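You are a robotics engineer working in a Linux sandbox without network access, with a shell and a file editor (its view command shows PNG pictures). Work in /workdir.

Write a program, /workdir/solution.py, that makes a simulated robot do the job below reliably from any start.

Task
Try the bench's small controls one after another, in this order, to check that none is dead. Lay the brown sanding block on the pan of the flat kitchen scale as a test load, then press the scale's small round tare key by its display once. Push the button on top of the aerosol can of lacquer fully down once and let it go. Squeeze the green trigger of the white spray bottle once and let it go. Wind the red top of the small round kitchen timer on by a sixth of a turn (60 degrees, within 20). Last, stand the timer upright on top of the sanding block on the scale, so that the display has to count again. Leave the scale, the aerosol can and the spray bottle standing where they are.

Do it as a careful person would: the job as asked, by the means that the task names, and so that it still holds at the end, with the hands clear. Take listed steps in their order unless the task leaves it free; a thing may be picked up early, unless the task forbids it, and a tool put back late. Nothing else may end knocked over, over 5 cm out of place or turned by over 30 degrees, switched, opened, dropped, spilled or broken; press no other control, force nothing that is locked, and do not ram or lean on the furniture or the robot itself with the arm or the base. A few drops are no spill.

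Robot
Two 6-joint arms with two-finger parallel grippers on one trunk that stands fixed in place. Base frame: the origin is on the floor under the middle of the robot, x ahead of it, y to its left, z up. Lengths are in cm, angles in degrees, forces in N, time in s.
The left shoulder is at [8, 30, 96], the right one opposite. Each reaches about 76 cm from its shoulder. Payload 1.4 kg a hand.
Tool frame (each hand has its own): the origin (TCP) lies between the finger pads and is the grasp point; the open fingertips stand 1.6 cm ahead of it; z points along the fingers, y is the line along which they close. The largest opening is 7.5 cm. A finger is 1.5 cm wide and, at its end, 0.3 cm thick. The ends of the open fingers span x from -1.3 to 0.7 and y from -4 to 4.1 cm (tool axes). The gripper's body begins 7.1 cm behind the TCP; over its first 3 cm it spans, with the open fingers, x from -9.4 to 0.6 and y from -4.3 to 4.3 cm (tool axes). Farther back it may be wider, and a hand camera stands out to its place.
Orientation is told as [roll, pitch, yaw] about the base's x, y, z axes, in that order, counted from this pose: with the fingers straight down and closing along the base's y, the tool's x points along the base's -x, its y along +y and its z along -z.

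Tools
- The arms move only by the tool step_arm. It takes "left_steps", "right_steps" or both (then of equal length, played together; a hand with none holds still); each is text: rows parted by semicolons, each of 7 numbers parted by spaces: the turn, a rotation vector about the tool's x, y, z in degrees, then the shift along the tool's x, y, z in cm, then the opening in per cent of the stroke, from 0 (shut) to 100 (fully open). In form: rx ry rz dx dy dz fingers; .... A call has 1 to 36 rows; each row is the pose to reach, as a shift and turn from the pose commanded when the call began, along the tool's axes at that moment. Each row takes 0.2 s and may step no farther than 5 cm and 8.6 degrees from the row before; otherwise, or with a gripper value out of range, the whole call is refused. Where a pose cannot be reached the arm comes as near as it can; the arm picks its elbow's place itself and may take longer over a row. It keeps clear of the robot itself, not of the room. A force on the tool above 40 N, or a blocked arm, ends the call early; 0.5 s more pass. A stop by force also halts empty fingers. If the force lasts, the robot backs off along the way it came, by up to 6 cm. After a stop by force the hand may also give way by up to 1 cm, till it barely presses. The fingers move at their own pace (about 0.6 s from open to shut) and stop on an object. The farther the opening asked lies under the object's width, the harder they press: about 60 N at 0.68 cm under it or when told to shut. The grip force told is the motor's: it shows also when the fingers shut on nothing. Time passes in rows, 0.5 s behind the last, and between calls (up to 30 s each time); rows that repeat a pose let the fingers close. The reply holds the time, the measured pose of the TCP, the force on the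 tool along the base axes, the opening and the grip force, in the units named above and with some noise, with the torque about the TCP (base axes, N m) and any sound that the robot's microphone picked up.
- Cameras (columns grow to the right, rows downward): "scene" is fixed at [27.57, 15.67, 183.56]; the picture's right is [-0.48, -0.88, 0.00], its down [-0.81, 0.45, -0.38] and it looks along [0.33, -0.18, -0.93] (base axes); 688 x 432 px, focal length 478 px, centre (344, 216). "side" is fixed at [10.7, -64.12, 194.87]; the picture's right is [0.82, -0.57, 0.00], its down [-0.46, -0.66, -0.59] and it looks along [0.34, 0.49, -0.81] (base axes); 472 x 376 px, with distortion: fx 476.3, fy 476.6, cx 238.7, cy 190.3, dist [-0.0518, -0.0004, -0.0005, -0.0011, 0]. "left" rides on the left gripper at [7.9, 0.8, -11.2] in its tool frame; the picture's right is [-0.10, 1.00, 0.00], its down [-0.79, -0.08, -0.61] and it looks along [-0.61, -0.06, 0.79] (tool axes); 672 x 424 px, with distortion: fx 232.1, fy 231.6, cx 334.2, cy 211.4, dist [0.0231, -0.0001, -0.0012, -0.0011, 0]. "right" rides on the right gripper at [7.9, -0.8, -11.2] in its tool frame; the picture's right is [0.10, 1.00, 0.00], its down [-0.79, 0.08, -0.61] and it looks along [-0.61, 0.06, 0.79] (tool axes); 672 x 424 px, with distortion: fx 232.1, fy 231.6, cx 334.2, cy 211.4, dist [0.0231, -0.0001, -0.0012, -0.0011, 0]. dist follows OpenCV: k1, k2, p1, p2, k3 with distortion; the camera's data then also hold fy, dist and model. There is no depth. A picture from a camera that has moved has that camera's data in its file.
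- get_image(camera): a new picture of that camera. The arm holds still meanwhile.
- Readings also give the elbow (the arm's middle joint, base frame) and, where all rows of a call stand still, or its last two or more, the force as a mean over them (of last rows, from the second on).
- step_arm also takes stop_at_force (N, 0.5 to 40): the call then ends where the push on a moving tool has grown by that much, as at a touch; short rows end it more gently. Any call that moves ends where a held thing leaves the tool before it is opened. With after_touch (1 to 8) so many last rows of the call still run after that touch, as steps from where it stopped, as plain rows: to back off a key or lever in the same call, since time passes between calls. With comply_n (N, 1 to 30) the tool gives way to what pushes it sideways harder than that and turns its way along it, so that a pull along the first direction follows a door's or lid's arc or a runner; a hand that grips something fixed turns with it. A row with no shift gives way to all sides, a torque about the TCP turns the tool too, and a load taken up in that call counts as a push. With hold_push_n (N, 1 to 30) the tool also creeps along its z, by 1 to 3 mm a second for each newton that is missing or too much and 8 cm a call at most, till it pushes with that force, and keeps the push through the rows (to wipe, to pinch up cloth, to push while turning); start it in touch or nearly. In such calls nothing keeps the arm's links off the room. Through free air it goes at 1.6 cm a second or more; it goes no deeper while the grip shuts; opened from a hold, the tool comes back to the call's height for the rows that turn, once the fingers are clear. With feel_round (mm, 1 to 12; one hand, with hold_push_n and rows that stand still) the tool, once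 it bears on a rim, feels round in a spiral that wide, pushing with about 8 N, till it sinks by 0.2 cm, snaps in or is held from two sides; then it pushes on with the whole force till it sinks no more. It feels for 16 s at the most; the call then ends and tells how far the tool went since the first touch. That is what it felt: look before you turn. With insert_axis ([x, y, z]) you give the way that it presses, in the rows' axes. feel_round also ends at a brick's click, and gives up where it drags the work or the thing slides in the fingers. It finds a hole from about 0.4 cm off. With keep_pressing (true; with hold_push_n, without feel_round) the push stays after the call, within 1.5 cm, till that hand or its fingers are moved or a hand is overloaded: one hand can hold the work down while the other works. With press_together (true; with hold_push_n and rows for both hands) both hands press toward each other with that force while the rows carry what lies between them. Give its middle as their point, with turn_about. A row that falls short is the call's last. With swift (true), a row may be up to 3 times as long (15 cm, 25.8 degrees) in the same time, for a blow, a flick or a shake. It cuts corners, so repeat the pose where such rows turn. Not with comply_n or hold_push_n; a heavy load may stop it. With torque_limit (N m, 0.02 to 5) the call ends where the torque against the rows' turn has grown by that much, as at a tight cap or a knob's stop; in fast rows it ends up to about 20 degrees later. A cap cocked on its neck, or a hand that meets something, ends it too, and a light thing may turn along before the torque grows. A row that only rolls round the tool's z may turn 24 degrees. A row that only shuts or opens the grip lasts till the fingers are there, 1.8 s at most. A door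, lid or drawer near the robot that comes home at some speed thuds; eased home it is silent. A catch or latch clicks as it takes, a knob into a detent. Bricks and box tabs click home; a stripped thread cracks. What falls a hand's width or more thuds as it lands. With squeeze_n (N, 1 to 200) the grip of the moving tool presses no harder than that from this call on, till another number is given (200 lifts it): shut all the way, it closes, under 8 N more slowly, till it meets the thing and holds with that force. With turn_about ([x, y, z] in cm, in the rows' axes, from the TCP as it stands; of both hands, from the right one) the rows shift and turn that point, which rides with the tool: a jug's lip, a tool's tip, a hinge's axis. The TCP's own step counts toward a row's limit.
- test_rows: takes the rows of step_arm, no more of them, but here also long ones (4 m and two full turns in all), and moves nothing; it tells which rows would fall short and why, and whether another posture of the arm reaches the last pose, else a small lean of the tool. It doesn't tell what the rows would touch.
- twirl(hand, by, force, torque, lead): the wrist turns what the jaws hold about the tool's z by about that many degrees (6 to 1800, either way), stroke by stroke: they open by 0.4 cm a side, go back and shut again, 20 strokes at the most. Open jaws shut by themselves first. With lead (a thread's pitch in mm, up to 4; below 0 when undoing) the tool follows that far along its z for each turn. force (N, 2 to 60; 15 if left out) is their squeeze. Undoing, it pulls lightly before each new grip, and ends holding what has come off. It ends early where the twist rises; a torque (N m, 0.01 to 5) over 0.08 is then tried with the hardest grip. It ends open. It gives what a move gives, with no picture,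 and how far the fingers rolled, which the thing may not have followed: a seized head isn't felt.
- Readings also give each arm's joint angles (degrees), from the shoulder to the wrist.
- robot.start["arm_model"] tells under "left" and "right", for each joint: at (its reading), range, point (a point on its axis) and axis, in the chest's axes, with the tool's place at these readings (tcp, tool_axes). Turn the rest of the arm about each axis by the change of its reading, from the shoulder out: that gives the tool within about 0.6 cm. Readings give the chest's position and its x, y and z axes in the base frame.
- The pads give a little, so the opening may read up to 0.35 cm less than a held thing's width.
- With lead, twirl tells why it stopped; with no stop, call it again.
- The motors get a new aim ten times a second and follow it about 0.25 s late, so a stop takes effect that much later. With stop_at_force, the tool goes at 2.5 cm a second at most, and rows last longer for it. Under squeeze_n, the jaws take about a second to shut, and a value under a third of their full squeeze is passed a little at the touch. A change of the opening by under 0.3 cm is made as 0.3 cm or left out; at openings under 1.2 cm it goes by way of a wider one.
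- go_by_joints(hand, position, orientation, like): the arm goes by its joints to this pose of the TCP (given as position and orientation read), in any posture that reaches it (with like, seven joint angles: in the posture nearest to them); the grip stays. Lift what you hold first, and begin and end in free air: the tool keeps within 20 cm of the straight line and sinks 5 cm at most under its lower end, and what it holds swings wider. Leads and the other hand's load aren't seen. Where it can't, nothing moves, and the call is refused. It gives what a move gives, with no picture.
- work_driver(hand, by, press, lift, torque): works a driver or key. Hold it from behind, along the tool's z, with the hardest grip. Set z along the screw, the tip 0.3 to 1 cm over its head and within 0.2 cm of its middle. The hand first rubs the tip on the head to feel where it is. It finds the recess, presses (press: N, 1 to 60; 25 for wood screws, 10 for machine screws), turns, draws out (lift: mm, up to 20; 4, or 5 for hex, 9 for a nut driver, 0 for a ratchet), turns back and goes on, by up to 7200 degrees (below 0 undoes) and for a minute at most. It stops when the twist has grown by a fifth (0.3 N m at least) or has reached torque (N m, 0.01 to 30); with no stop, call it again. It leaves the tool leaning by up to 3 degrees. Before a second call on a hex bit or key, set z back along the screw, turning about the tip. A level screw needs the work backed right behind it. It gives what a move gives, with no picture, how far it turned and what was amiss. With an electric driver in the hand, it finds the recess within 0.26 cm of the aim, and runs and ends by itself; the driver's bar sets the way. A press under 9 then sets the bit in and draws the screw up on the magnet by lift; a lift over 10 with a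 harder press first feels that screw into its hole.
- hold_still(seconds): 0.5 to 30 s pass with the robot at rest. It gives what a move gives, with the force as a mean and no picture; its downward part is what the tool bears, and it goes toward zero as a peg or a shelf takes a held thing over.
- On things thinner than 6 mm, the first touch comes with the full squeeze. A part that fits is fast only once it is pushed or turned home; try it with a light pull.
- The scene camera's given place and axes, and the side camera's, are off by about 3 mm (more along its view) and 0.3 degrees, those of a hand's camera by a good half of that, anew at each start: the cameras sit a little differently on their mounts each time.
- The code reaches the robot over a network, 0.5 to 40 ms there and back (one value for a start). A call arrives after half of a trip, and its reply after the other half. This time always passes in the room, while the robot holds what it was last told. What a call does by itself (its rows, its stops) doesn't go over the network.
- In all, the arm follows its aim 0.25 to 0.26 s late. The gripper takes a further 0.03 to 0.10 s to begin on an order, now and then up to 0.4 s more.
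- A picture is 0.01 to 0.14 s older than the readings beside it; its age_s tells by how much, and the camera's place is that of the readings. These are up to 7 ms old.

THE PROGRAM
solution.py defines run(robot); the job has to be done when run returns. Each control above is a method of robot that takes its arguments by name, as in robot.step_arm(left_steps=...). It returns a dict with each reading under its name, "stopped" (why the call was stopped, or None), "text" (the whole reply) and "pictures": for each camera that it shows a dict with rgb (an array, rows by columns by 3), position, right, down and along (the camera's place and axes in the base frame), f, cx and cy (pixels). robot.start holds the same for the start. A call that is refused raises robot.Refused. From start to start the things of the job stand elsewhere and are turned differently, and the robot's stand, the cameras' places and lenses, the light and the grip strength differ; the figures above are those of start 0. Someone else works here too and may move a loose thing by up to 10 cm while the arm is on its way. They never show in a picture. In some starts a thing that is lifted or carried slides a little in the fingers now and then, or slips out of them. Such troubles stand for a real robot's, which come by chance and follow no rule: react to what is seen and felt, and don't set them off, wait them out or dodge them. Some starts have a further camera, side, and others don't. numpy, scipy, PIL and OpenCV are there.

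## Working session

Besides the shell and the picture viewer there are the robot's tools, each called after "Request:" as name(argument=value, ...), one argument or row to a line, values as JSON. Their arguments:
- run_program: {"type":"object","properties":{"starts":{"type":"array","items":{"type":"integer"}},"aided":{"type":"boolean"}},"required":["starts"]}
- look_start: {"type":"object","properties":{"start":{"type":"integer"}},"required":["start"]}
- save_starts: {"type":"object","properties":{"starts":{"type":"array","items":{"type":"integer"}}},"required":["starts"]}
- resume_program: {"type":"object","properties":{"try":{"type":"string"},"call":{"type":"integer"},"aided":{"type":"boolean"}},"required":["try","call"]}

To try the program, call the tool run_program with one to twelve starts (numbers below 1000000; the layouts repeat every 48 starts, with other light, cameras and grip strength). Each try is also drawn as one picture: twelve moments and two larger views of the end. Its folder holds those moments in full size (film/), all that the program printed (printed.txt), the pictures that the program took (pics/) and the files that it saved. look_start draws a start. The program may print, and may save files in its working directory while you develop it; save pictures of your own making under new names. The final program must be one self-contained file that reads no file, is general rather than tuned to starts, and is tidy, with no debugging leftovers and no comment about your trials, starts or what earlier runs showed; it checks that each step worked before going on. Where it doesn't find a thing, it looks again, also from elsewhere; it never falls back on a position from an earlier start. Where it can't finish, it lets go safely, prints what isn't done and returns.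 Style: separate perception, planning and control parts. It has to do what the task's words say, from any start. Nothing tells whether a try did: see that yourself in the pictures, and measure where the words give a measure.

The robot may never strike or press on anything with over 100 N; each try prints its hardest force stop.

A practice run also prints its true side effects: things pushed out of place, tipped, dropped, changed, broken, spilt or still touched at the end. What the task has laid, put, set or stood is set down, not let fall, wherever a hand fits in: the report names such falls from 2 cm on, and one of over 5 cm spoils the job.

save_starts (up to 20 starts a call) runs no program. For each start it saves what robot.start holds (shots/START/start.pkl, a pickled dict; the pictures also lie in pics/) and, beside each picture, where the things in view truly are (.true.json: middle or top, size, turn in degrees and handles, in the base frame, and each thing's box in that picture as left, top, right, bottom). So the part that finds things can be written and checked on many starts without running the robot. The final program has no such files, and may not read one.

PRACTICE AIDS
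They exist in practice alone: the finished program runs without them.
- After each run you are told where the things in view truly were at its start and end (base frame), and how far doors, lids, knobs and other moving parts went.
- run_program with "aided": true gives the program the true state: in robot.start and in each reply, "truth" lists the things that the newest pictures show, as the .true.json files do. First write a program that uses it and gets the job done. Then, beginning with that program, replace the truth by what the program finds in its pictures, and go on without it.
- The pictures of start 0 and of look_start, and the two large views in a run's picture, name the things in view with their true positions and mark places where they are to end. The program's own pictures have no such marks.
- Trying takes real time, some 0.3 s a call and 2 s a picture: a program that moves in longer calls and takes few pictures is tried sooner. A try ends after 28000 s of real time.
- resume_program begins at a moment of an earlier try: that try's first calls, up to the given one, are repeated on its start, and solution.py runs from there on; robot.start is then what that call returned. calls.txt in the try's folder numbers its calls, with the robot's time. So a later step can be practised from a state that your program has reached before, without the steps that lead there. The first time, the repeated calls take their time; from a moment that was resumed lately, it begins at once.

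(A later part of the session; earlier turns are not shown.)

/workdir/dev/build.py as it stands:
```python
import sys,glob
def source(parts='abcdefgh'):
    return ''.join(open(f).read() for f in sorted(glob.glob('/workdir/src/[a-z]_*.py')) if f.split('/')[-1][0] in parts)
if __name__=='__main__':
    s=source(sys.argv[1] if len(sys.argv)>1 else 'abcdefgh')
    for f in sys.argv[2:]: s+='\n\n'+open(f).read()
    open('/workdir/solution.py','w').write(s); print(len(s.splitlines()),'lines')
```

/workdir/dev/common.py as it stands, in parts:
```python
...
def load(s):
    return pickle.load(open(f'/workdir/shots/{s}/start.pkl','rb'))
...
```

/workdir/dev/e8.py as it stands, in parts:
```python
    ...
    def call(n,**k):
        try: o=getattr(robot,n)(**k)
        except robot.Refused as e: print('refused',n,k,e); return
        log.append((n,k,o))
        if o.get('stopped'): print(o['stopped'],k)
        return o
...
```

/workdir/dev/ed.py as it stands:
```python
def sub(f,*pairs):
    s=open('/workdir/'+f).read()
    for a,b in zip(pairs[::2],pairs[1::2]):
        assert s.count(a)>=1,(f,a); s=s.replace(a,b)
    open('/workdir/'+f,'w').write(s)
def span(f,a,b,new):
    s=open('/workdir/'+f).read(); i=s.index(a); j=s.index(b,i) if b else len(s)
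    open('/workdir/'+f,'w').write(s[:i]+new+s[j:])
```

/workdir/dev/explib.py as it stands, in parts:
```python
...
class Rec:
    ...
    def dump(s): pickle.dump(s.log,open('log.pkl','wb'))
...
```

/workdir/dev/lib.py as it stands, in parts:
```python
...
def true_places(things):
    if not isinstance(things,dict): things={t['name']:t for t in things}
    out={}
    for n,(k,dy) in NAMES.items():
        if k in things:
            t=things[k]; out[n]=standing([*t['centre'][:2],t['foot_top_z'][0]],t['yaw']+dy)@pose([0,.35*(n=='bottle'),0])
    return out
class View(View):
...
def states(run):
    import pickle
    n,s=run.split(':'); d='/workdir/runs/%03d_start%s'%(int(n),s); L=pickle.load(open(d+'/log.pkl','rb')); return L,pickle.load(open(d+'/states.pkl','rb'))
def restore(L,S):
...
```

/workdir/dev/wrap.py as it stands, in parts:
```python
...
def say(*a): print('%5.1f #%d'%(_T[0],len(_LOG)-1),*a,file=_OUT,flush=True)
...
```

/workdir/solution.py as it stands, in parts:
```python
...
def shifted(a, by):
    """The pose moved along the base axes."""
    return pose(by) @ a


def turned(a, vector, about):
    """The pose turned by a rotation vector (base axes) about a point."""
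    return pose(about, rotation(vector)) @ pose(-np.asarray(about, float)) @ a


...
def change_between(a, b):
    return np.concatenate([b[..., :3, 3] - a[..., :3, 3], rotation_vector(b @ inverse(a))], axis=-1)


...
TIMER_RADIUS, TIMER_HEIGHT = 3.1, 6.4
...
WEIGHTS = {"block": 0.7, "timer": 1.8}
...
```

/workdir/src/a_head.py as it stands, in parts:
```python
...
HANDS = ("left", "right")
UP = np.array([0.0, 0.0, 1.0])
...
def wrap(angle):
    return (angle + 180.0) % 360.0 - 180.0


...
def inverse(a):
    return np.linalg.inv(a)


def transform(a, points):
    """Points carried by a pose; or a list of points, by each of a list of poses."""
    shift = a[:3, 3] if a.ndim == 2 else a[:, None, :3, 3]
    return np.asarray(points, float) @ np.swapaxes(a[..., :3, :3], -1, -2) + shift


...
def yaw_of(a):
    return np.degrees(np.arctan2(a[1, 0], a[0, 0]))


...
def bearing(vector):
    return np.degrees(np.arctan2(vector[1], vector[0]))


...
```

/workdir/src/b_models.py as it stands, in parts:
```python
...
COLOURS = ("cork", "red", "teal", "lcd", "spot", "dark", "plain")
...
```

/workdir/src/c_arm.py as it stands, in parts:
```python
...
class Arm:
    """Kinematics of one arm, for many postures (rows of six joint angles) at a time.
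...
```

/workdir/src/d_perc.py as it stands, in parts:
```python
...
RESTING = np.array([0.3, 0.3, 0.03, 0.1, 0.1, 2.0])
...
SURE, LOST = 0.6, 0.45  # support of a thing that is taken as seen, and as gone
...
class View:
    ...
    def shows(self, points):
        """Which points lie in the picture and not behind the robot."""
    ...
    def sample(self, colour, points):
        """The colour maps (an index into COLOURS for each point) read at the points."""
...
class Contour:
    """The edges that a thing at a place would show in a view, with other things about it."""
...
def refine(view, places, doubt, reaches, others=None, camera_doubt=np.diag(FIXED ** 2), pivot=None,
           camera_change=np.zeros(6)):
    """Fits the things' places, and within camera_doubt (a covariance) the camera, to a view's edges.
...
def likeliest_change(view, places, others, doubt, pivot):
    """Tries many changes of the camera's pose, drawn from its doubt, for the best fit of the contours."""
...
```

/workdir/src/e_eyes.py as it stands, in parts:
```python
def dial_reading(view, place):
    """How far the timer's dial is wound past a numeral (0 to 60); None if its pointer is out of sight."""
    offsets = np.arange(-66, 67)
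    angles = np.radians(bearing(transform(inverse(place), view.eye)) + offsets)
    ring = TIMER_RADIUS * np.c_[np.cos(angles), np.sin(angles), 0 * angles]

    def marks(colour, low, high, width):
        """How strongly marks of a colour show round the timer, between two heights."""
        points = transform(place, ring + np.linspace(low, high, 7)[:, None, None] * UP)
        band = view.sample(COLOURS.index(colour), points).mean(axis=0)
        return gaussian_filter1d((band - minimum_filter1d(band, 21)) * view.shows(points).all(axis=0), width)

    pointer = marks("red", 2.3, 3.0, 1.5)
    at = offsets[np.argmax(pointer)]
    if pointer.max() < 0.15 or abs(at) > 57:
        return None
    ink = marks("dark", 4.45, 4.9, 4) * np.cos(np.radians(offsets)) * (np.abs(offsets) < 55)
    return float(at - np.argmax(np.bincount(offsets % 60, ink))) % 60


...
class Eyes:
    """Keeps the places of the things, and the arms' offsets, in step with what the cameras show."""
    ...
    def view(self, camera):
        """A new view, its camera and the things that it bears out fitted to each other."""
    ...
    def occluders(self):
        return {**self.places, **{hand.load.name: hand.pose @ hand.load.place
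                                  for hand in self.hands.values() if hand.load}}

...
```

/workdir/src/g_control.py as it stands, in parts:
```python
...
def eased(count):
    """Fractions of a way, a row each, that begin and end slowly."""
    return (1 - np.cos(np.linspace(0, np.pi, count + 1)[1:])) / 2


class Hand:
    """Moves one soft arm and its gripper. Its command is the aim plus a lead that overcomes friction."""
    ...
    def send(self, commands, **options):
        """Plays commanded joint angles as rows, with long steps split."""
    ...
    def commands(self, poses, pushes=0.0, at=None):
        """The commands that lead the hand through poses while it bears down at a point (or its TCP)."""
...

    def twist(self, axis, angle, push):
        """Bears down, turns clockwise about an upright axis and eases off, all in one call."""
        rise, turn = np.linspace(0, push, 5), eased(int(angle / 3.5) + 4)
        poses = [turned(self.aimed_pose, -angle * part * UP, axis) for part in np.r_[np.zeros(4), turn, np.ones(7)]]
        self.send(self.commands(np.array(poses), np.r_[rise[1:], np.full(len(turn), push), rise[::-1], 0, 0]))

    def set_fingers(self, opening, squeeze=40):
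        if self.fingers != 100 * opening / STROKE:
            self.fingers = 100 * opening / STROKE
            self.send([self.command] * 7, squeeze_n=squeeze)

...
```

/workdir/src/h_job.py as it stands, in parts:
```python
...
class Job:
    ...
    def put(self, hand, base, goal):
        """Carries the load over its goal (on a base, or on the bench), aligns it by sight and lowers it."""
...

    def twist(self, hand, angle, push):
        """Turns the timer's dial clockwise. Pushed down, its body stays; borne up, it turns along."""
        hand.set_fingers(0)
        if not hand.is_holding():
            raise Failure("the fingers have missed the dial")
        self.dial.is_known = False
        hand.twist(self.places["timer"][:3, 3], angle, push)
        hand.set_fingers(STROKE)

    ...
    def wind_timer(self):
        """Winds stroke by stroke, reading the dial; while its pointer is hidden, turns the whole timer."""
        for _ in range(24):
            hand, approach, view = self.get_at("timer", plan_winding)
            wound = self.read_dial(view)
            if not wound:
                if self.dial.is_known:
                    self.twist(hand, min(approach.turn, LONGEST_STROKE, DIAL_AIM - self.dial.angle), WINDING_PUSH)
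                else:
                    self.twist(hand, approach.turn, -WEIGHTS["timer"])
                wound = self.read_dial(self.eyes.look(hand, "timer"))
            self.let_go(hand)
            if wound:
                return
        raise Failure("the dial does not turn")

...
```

View /workdir/out/z.png

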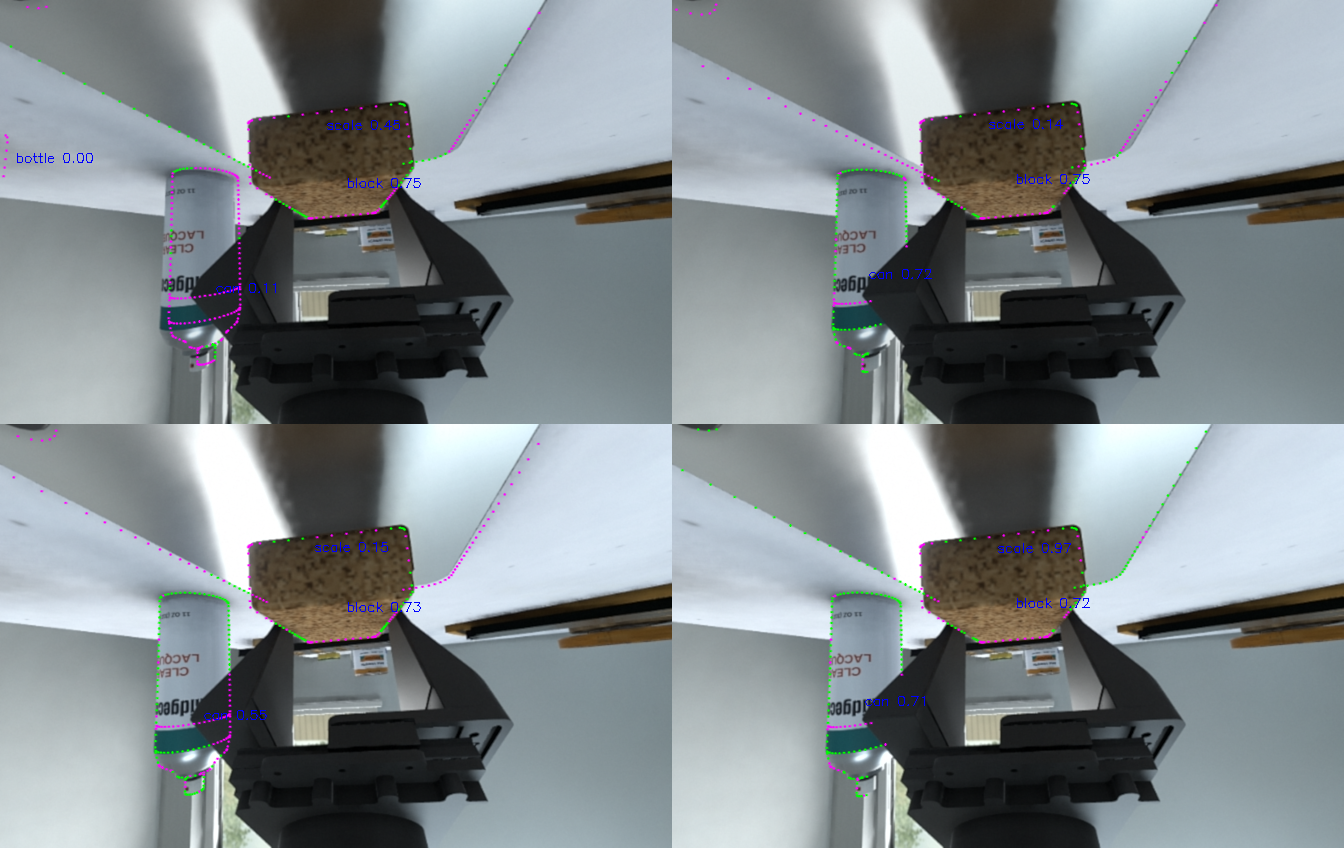

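```bash
cd /workdir/dev; export OMP_NUM_THREADS=1; cat > t9.py <<'E'
from lib import *
import sys,glob,time
# registration under perturbed offsets: share of looks where the wanted thing is borne out
def reg_b(self, view, doubt, pivot):
    start, others = view.camera, self.occluders()
    chosen = {name: place for name, place in self.places.items() if Contour(view, name, place, others).in_sight > 0.6}
    while chosen:
        for gain,reaches in VAR:
            view.camera = start
            change = likeliest_change(view, chosen, others, gain*doubt, pivot)
            fitted, remaining = refine(view, chosen, RESTING, reaches, others, gain*doubt, pivot, change)
            support = {name: Contour(view, name, place, others).support() for name, place in fitted.items()}
            worst = min(support, key=support.get)
            if support[worst] > LOST and max(support.values()) > SURE:
                for name in fitted:
                    if support[name] > SURE: self.put(name, fitted[name])
                return remaining
        del chosen[worst]
    view.camera = start
    return None
Eyes.register=reg_b
V={'a':[(1,(8,5,3,3))],'b':[(1,(16,11,8,5,3,3))],'c':[(1,(8,5,3,3)),(3,(20,14,8,5,3,3))]}
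res={k:[] for k in V}; T={k:0 for k in V}
for run in sys.argv[1:]:
    L,SS=states(run)
    for S in SS:
        if S['caller']!='look' or S['camera'] not in HANDS or not S['wanted']: continue
        w=S['wanted']; TP=true_places(S['truth'])
        if w in TP and np.linalg.norm(TP[w][:3,3]-S['places'][w][:3,3])>1.5: continue
        row=[]
        for k,VAR in V.items():
            E=restore(L,S); h=E.hands[S['camera']]
            h.arm.offsets=h.arm.offsets+np.random.default_rng(S['i']).standard_normal(6)*Arm.WANDER*1.0
            t=time.time(); v=E.view(h.name); T[k]+=time.time()-t
            s=Contour(v,w,E.places[w],E.occluders()).support(); res[k].append(s); row.append(s)
        if min(row)<LOST: print(run,S['i'],w,bool(h.load),np.round(row,2),flush=True)
for k in V: print(k,len(res[k]),np.mean(np.array(res[k])>LOST),np.mean(res[k]),T[k])
E
(python3 t9.py 23:0 23:1 23:7 24:2 24:3 > /tmp/a.txt &  python3 t9.py 24:4 24:5 24:8 24:12 24:20 > /tmp/b.txt; wait); cat /tmp/a.txt /tmp/b.txt
```

```text
23:0 34 scale True [0.06 0.06 0.06]
23:0 38 scale True [0.47 0.25 0.47]
23:0 68 bottle False [0.38 0.38 0.38]
a 168 0.9880952380952381 0.8197040338117518 31.574743032455444
b 168 0.9821428571428571 0.8122142152509962 34.12743020057678
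c 168 0.9880952380952381 0.8194324669704752 33.20023155212402
a 159 1.0 0.8068028521103443 38.481401205062866
b 159 1.0 0.8050473389184453 41.56678533554077
c 159 1.0 0.8068028521103443 41.697062253952026
```

```bash
cd /workdir/dev; export OMP_NUM_THREADS=1; cat > t10.py <<'E'
from lib import *
import sys,pickle
data=[]
for run in sys.argv[1:]:
    L,SS=states(run)
    for S in SS:
        if S['caller']!='look' or S['camera'] not in HANDS or S['wanted']!='timer': continue
        E=restore(L,S); v=E.view(S['camera']); p=E.places['timer']
        if Contour(v,'timer',p,E.occluders()).support()<SURE: continue
        t=S['truth']; TP=true_places(t)
        rel=wrap(yaw_of(TP['timer'])-bearing(v.eye-p[:3,3]))
        if abs(rel)<75:
            v.rgb=None; v.maps=v.maps.astype(np.float16); data.append((run,S['i'],v.__dict__,p,t['dial']['now'],rel))
pickle.dump(data,open('/tmp/dial_%s.pkl'%sys.argv[1],'wb')); print(len(data))
E
(python3 t10.py 23:0 23:1 23:7 23:13 24:2 24:3 &  python3 t10.py 24:4 24:5 24:8 24:12 24:14 24:20; wait)
cat > t11.py <<'E'
from lib import *
import glob,pickle
data=[d for f in glob.glob('/tmp/dial_*.pkl') for d in pickle.load(open(f,'rb'))]
def reading(view, place, rp, rn):
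    offsets = np.arange(-66, 67)
    angles = np.radians(bearing(transform(inverse(place), view.eye)) + offsets)
    ring = np.c_[np.cos(angles), np.sin(angles), 0 * angles]
    def marks(colour, r, low, high, width):
        points = transform(place, r*ring + np.linspace(low, high, 7)[:, None, None] * UP)
        band = view.sample(COLOURS.index(colour), points).mean(axis=0)
        return gaussian_filter1d((band - minimum_filter1d(band, 21)) * view.shows(points).all(axis=0), width)
    pointer = marks("red", rp, 2.3, 3.0, 1.5)
    at = offsets[np.argmax(pointer)]
    if pointer.max() < 0.15 or abs(at) > 57: return None
    ink = marks("dark", rn, 4.45, 4.9, 4) * np.cos(np.radians(offsets)) * (np.abs(offsets) < 55)
    return float(at - np.argmax(np.bincount(offsets % 60, ink))) % 60
V=[]
for run,i,d,p,t,rel in data:
    v=View.__new__(View); v.__dict__=d; v.maps=v.maps.astype(np.float32); V.append((v,p,t,rel))
V.sort(key=lambda x:x[3])
for rp,rn in((3.1,3.1),(3.2,3.05),(3.25,3.03),(3.3,3.03),(3.35,3.03)):
    e=[(rel,(r-t+30)%60-30) for v,p,t,rel in V for r in[reading(v,p,rp,rn)] if r is not None]; e=np.array(e)
    print(rp,rn,len(e),len(V),'mean %.1f sd %.1f'%(e[:,1].mean(),e[:,1].std()),' '.join('%d:%d'%tuple(x) for x in e if abs(x[1])>3))
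E
python3 t11.py
```

```text
92
82
3.1 3.1 122 174 mean 0.8 sd 1.9 0:5 0:6 7:-3 8:-3 44:3 44:6 44:4 44:6 45:4 45:5 46:3 46:7 47:4 49:4
3.2 3.05 112 174 mean -0.1 sd 1.5 7:-4 8:-4 8:-4 38:-4 38:-4 46:3 51:3
3.25 3.03 107 174 mean -0.5 sd 1.6 7:-4 8:-4 8:-4 38:-5 42:-4 46:-3 47:-3
3.3 3.03 100 174 mean -1.0 sd 1.8 7:-4 8:-4 8:-4 36:-3 38:-6 41:-3 42:-4 42:-3 42:-5 42:-3 43:-4 45:-3 46:-4 46:-3
3.35 3.03 87 174 mean -1.2 sd 2.0 7:-4 8:-4 8:-4 27:-3 29:-3 36:-3 37:-3 41:-3 42:-4 42:-6 42:-4 43:-5 44:-3 44:-3 45:-4 46:-5 47:-3 49:-3 50:-3
```

```bash
cd /workdir/dev; export OMP_NUM_THREADS=1; cat > /tmp/e1.py <<'E'
import sys; sys.path.insert(0,'/workdir/dev')
from ed import *
sub('src/e_eyes.py','''    ring = TIMER_RADIUS * np.c_[np.cos(angles), np.sin(angles), 0 * angles]

    def marks(colour, low, high, width):
        """How strongly marks of a colour show round the timer, between two heights."""
        points = transform(place, ring + np''','''    ring = np.c_[np.cos(angles), np.sin(angles), 0 * angles]

    def marks(colour, radius, low, high, width):
        """How strongly marks of a colour show round the timer, between two heights."""
        points = transform(place, radius * ring + np''',
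'marks("red", 2.3,','marks("red", 3.2, 2.3,','marks("dark", 4.45','marks("dark", 3.05, 4.45','abs(at) > 57','abs(at) > 59')
span('src/g_control.py','    def twist(self','    def set_fingers','''    def twist(self, axis, angle, push, lift):
        """Bears down or lifts, turns clockwise about an upright axis and eases off, all in one call."""
        rise, turn = np.linspace(0, 1, 5), eased(int(angle / 3.5) + 4)
        parts, efforts = np.r_[np.zeros(4), turn, np.ones(7)], np.r_[rise[1:], np.ones(len(turn)), rise[::-1], 0, 0]
        poses = [shifted(turned(self.aimed_pose, -angle * part * UP, axis), lift * effort * UP)
                 for part, effort in zip(parts, efforts)]
        self.send(self.commands(np.array(poses), push * efforts))

''')
sub('src/h_job.py','''def twist(self, hand, angle, push):
        """Turns the timer's dial clockwise. Pushed down, its body stays; borne up, it turns along."""''','''def twist(self, hand, angle, push, lift=0.0):
        """Turns the timer's dial clockwise. Pushed down, its body stays; lifted, it turns along."""''',
'angle, push)\n        hand.set','angle, push, lift)\n        hand.set','approach.turn, -WEIGHTS["timer"])','approach.turn, -WEIGHTS["timer"], lift=0.6)')
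E
python3 /tmp/e1.py; sed -n '/def twist/,/def set_f/p' ../src/g_control.py
cat > can.py <<'E'
_bd=Hand.bear_down
def _bd2(s,tool,pushes,at=None):
    if max(pushes)<15: return _bd(s,tool,pushes,at)
    k=max(i for i,p in enumerate(pushes) if p==max(pushes))+1
    try: _bd(s,tool,pushes[:k],at)
    finally: say('PEAK',s.readings[s.name+'_ft_force'],_TRUTH['lacquer spray button']['now'],change_between(s.arm.poses(s.command+s.arm.offsets)[0],s.pose))
    _bd(s,tool,pushes[k:],at)
Hand.bear_down=_bd2
E
cat build.py; cd ..; python3 dev/build.py abcdefgh dev/wrap.py dev/can.py; tail -12 solution.py
```

```text
    def twist(self, axis, angle, push, lift):
        """Bears down or lifts, turns clockwise about an upright axis and eases off, all in one call."""
        rise, turn = np.linspace(0, 1, 5), eased(int(angle / 3.5) + 4)
        parts, efforts = np.r_[np.zeros(4), turn, np.ones(7)], np.r_[rise[1:], np.ones(len(turn)), rise[::-1], 0, 0]
        poses = [shifted(turned(self.aimed_pose, -angle * part * UP, axis), lift * effort * UP)
                 for part, effort in zip(parts, efforts)]
        self.send(self.commands(np.array(poses), push * efforts))

    def set_fingers(self, opening, squeeze=40):
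import sys,glob
def source(parts='abcdefgh'):
    return ''.join(open(f).read() for f in sorted(glob.glob('/workdir/src/[a-z]_*.py')) if f.split('/')[-1][0] in parts)
if __name__=='__main__':
    s=source(sys.argv[1] if len(sys.argv)>1 else 'abcdefgh')
    for f in sys.argv[2:]: s+='\n\n'+open(f).read()
    open('/workdir/solution.py','w').write(s); print(len(s.splitlines()),'lines')
1698 lines
    try: _run2(robot)
    finally: pickle.dump(_STATES,open('states.pkl','wb'))


_bd=Hand.bear_down
def _bd2(s,tool,pushes,at=None):
    if max(pushes)<15: return _bd(s,tool,pushes,at)
    k=max(i for i,p in enumerate(pushes) if p==max(pushes))+1
    try: _bd(s,tool,pushes[:k],at)
    finally: say('PEAK',s.readings[s.name+'_ft_force'],_TRUTH['lacquer spray button']['now'],change_between(s.arm.poses(s.command+s.arm.offsets)[0],s.pose))
    _bd(s,tool,pushes[k:],at)
Hand.bear_down=_bd2
```

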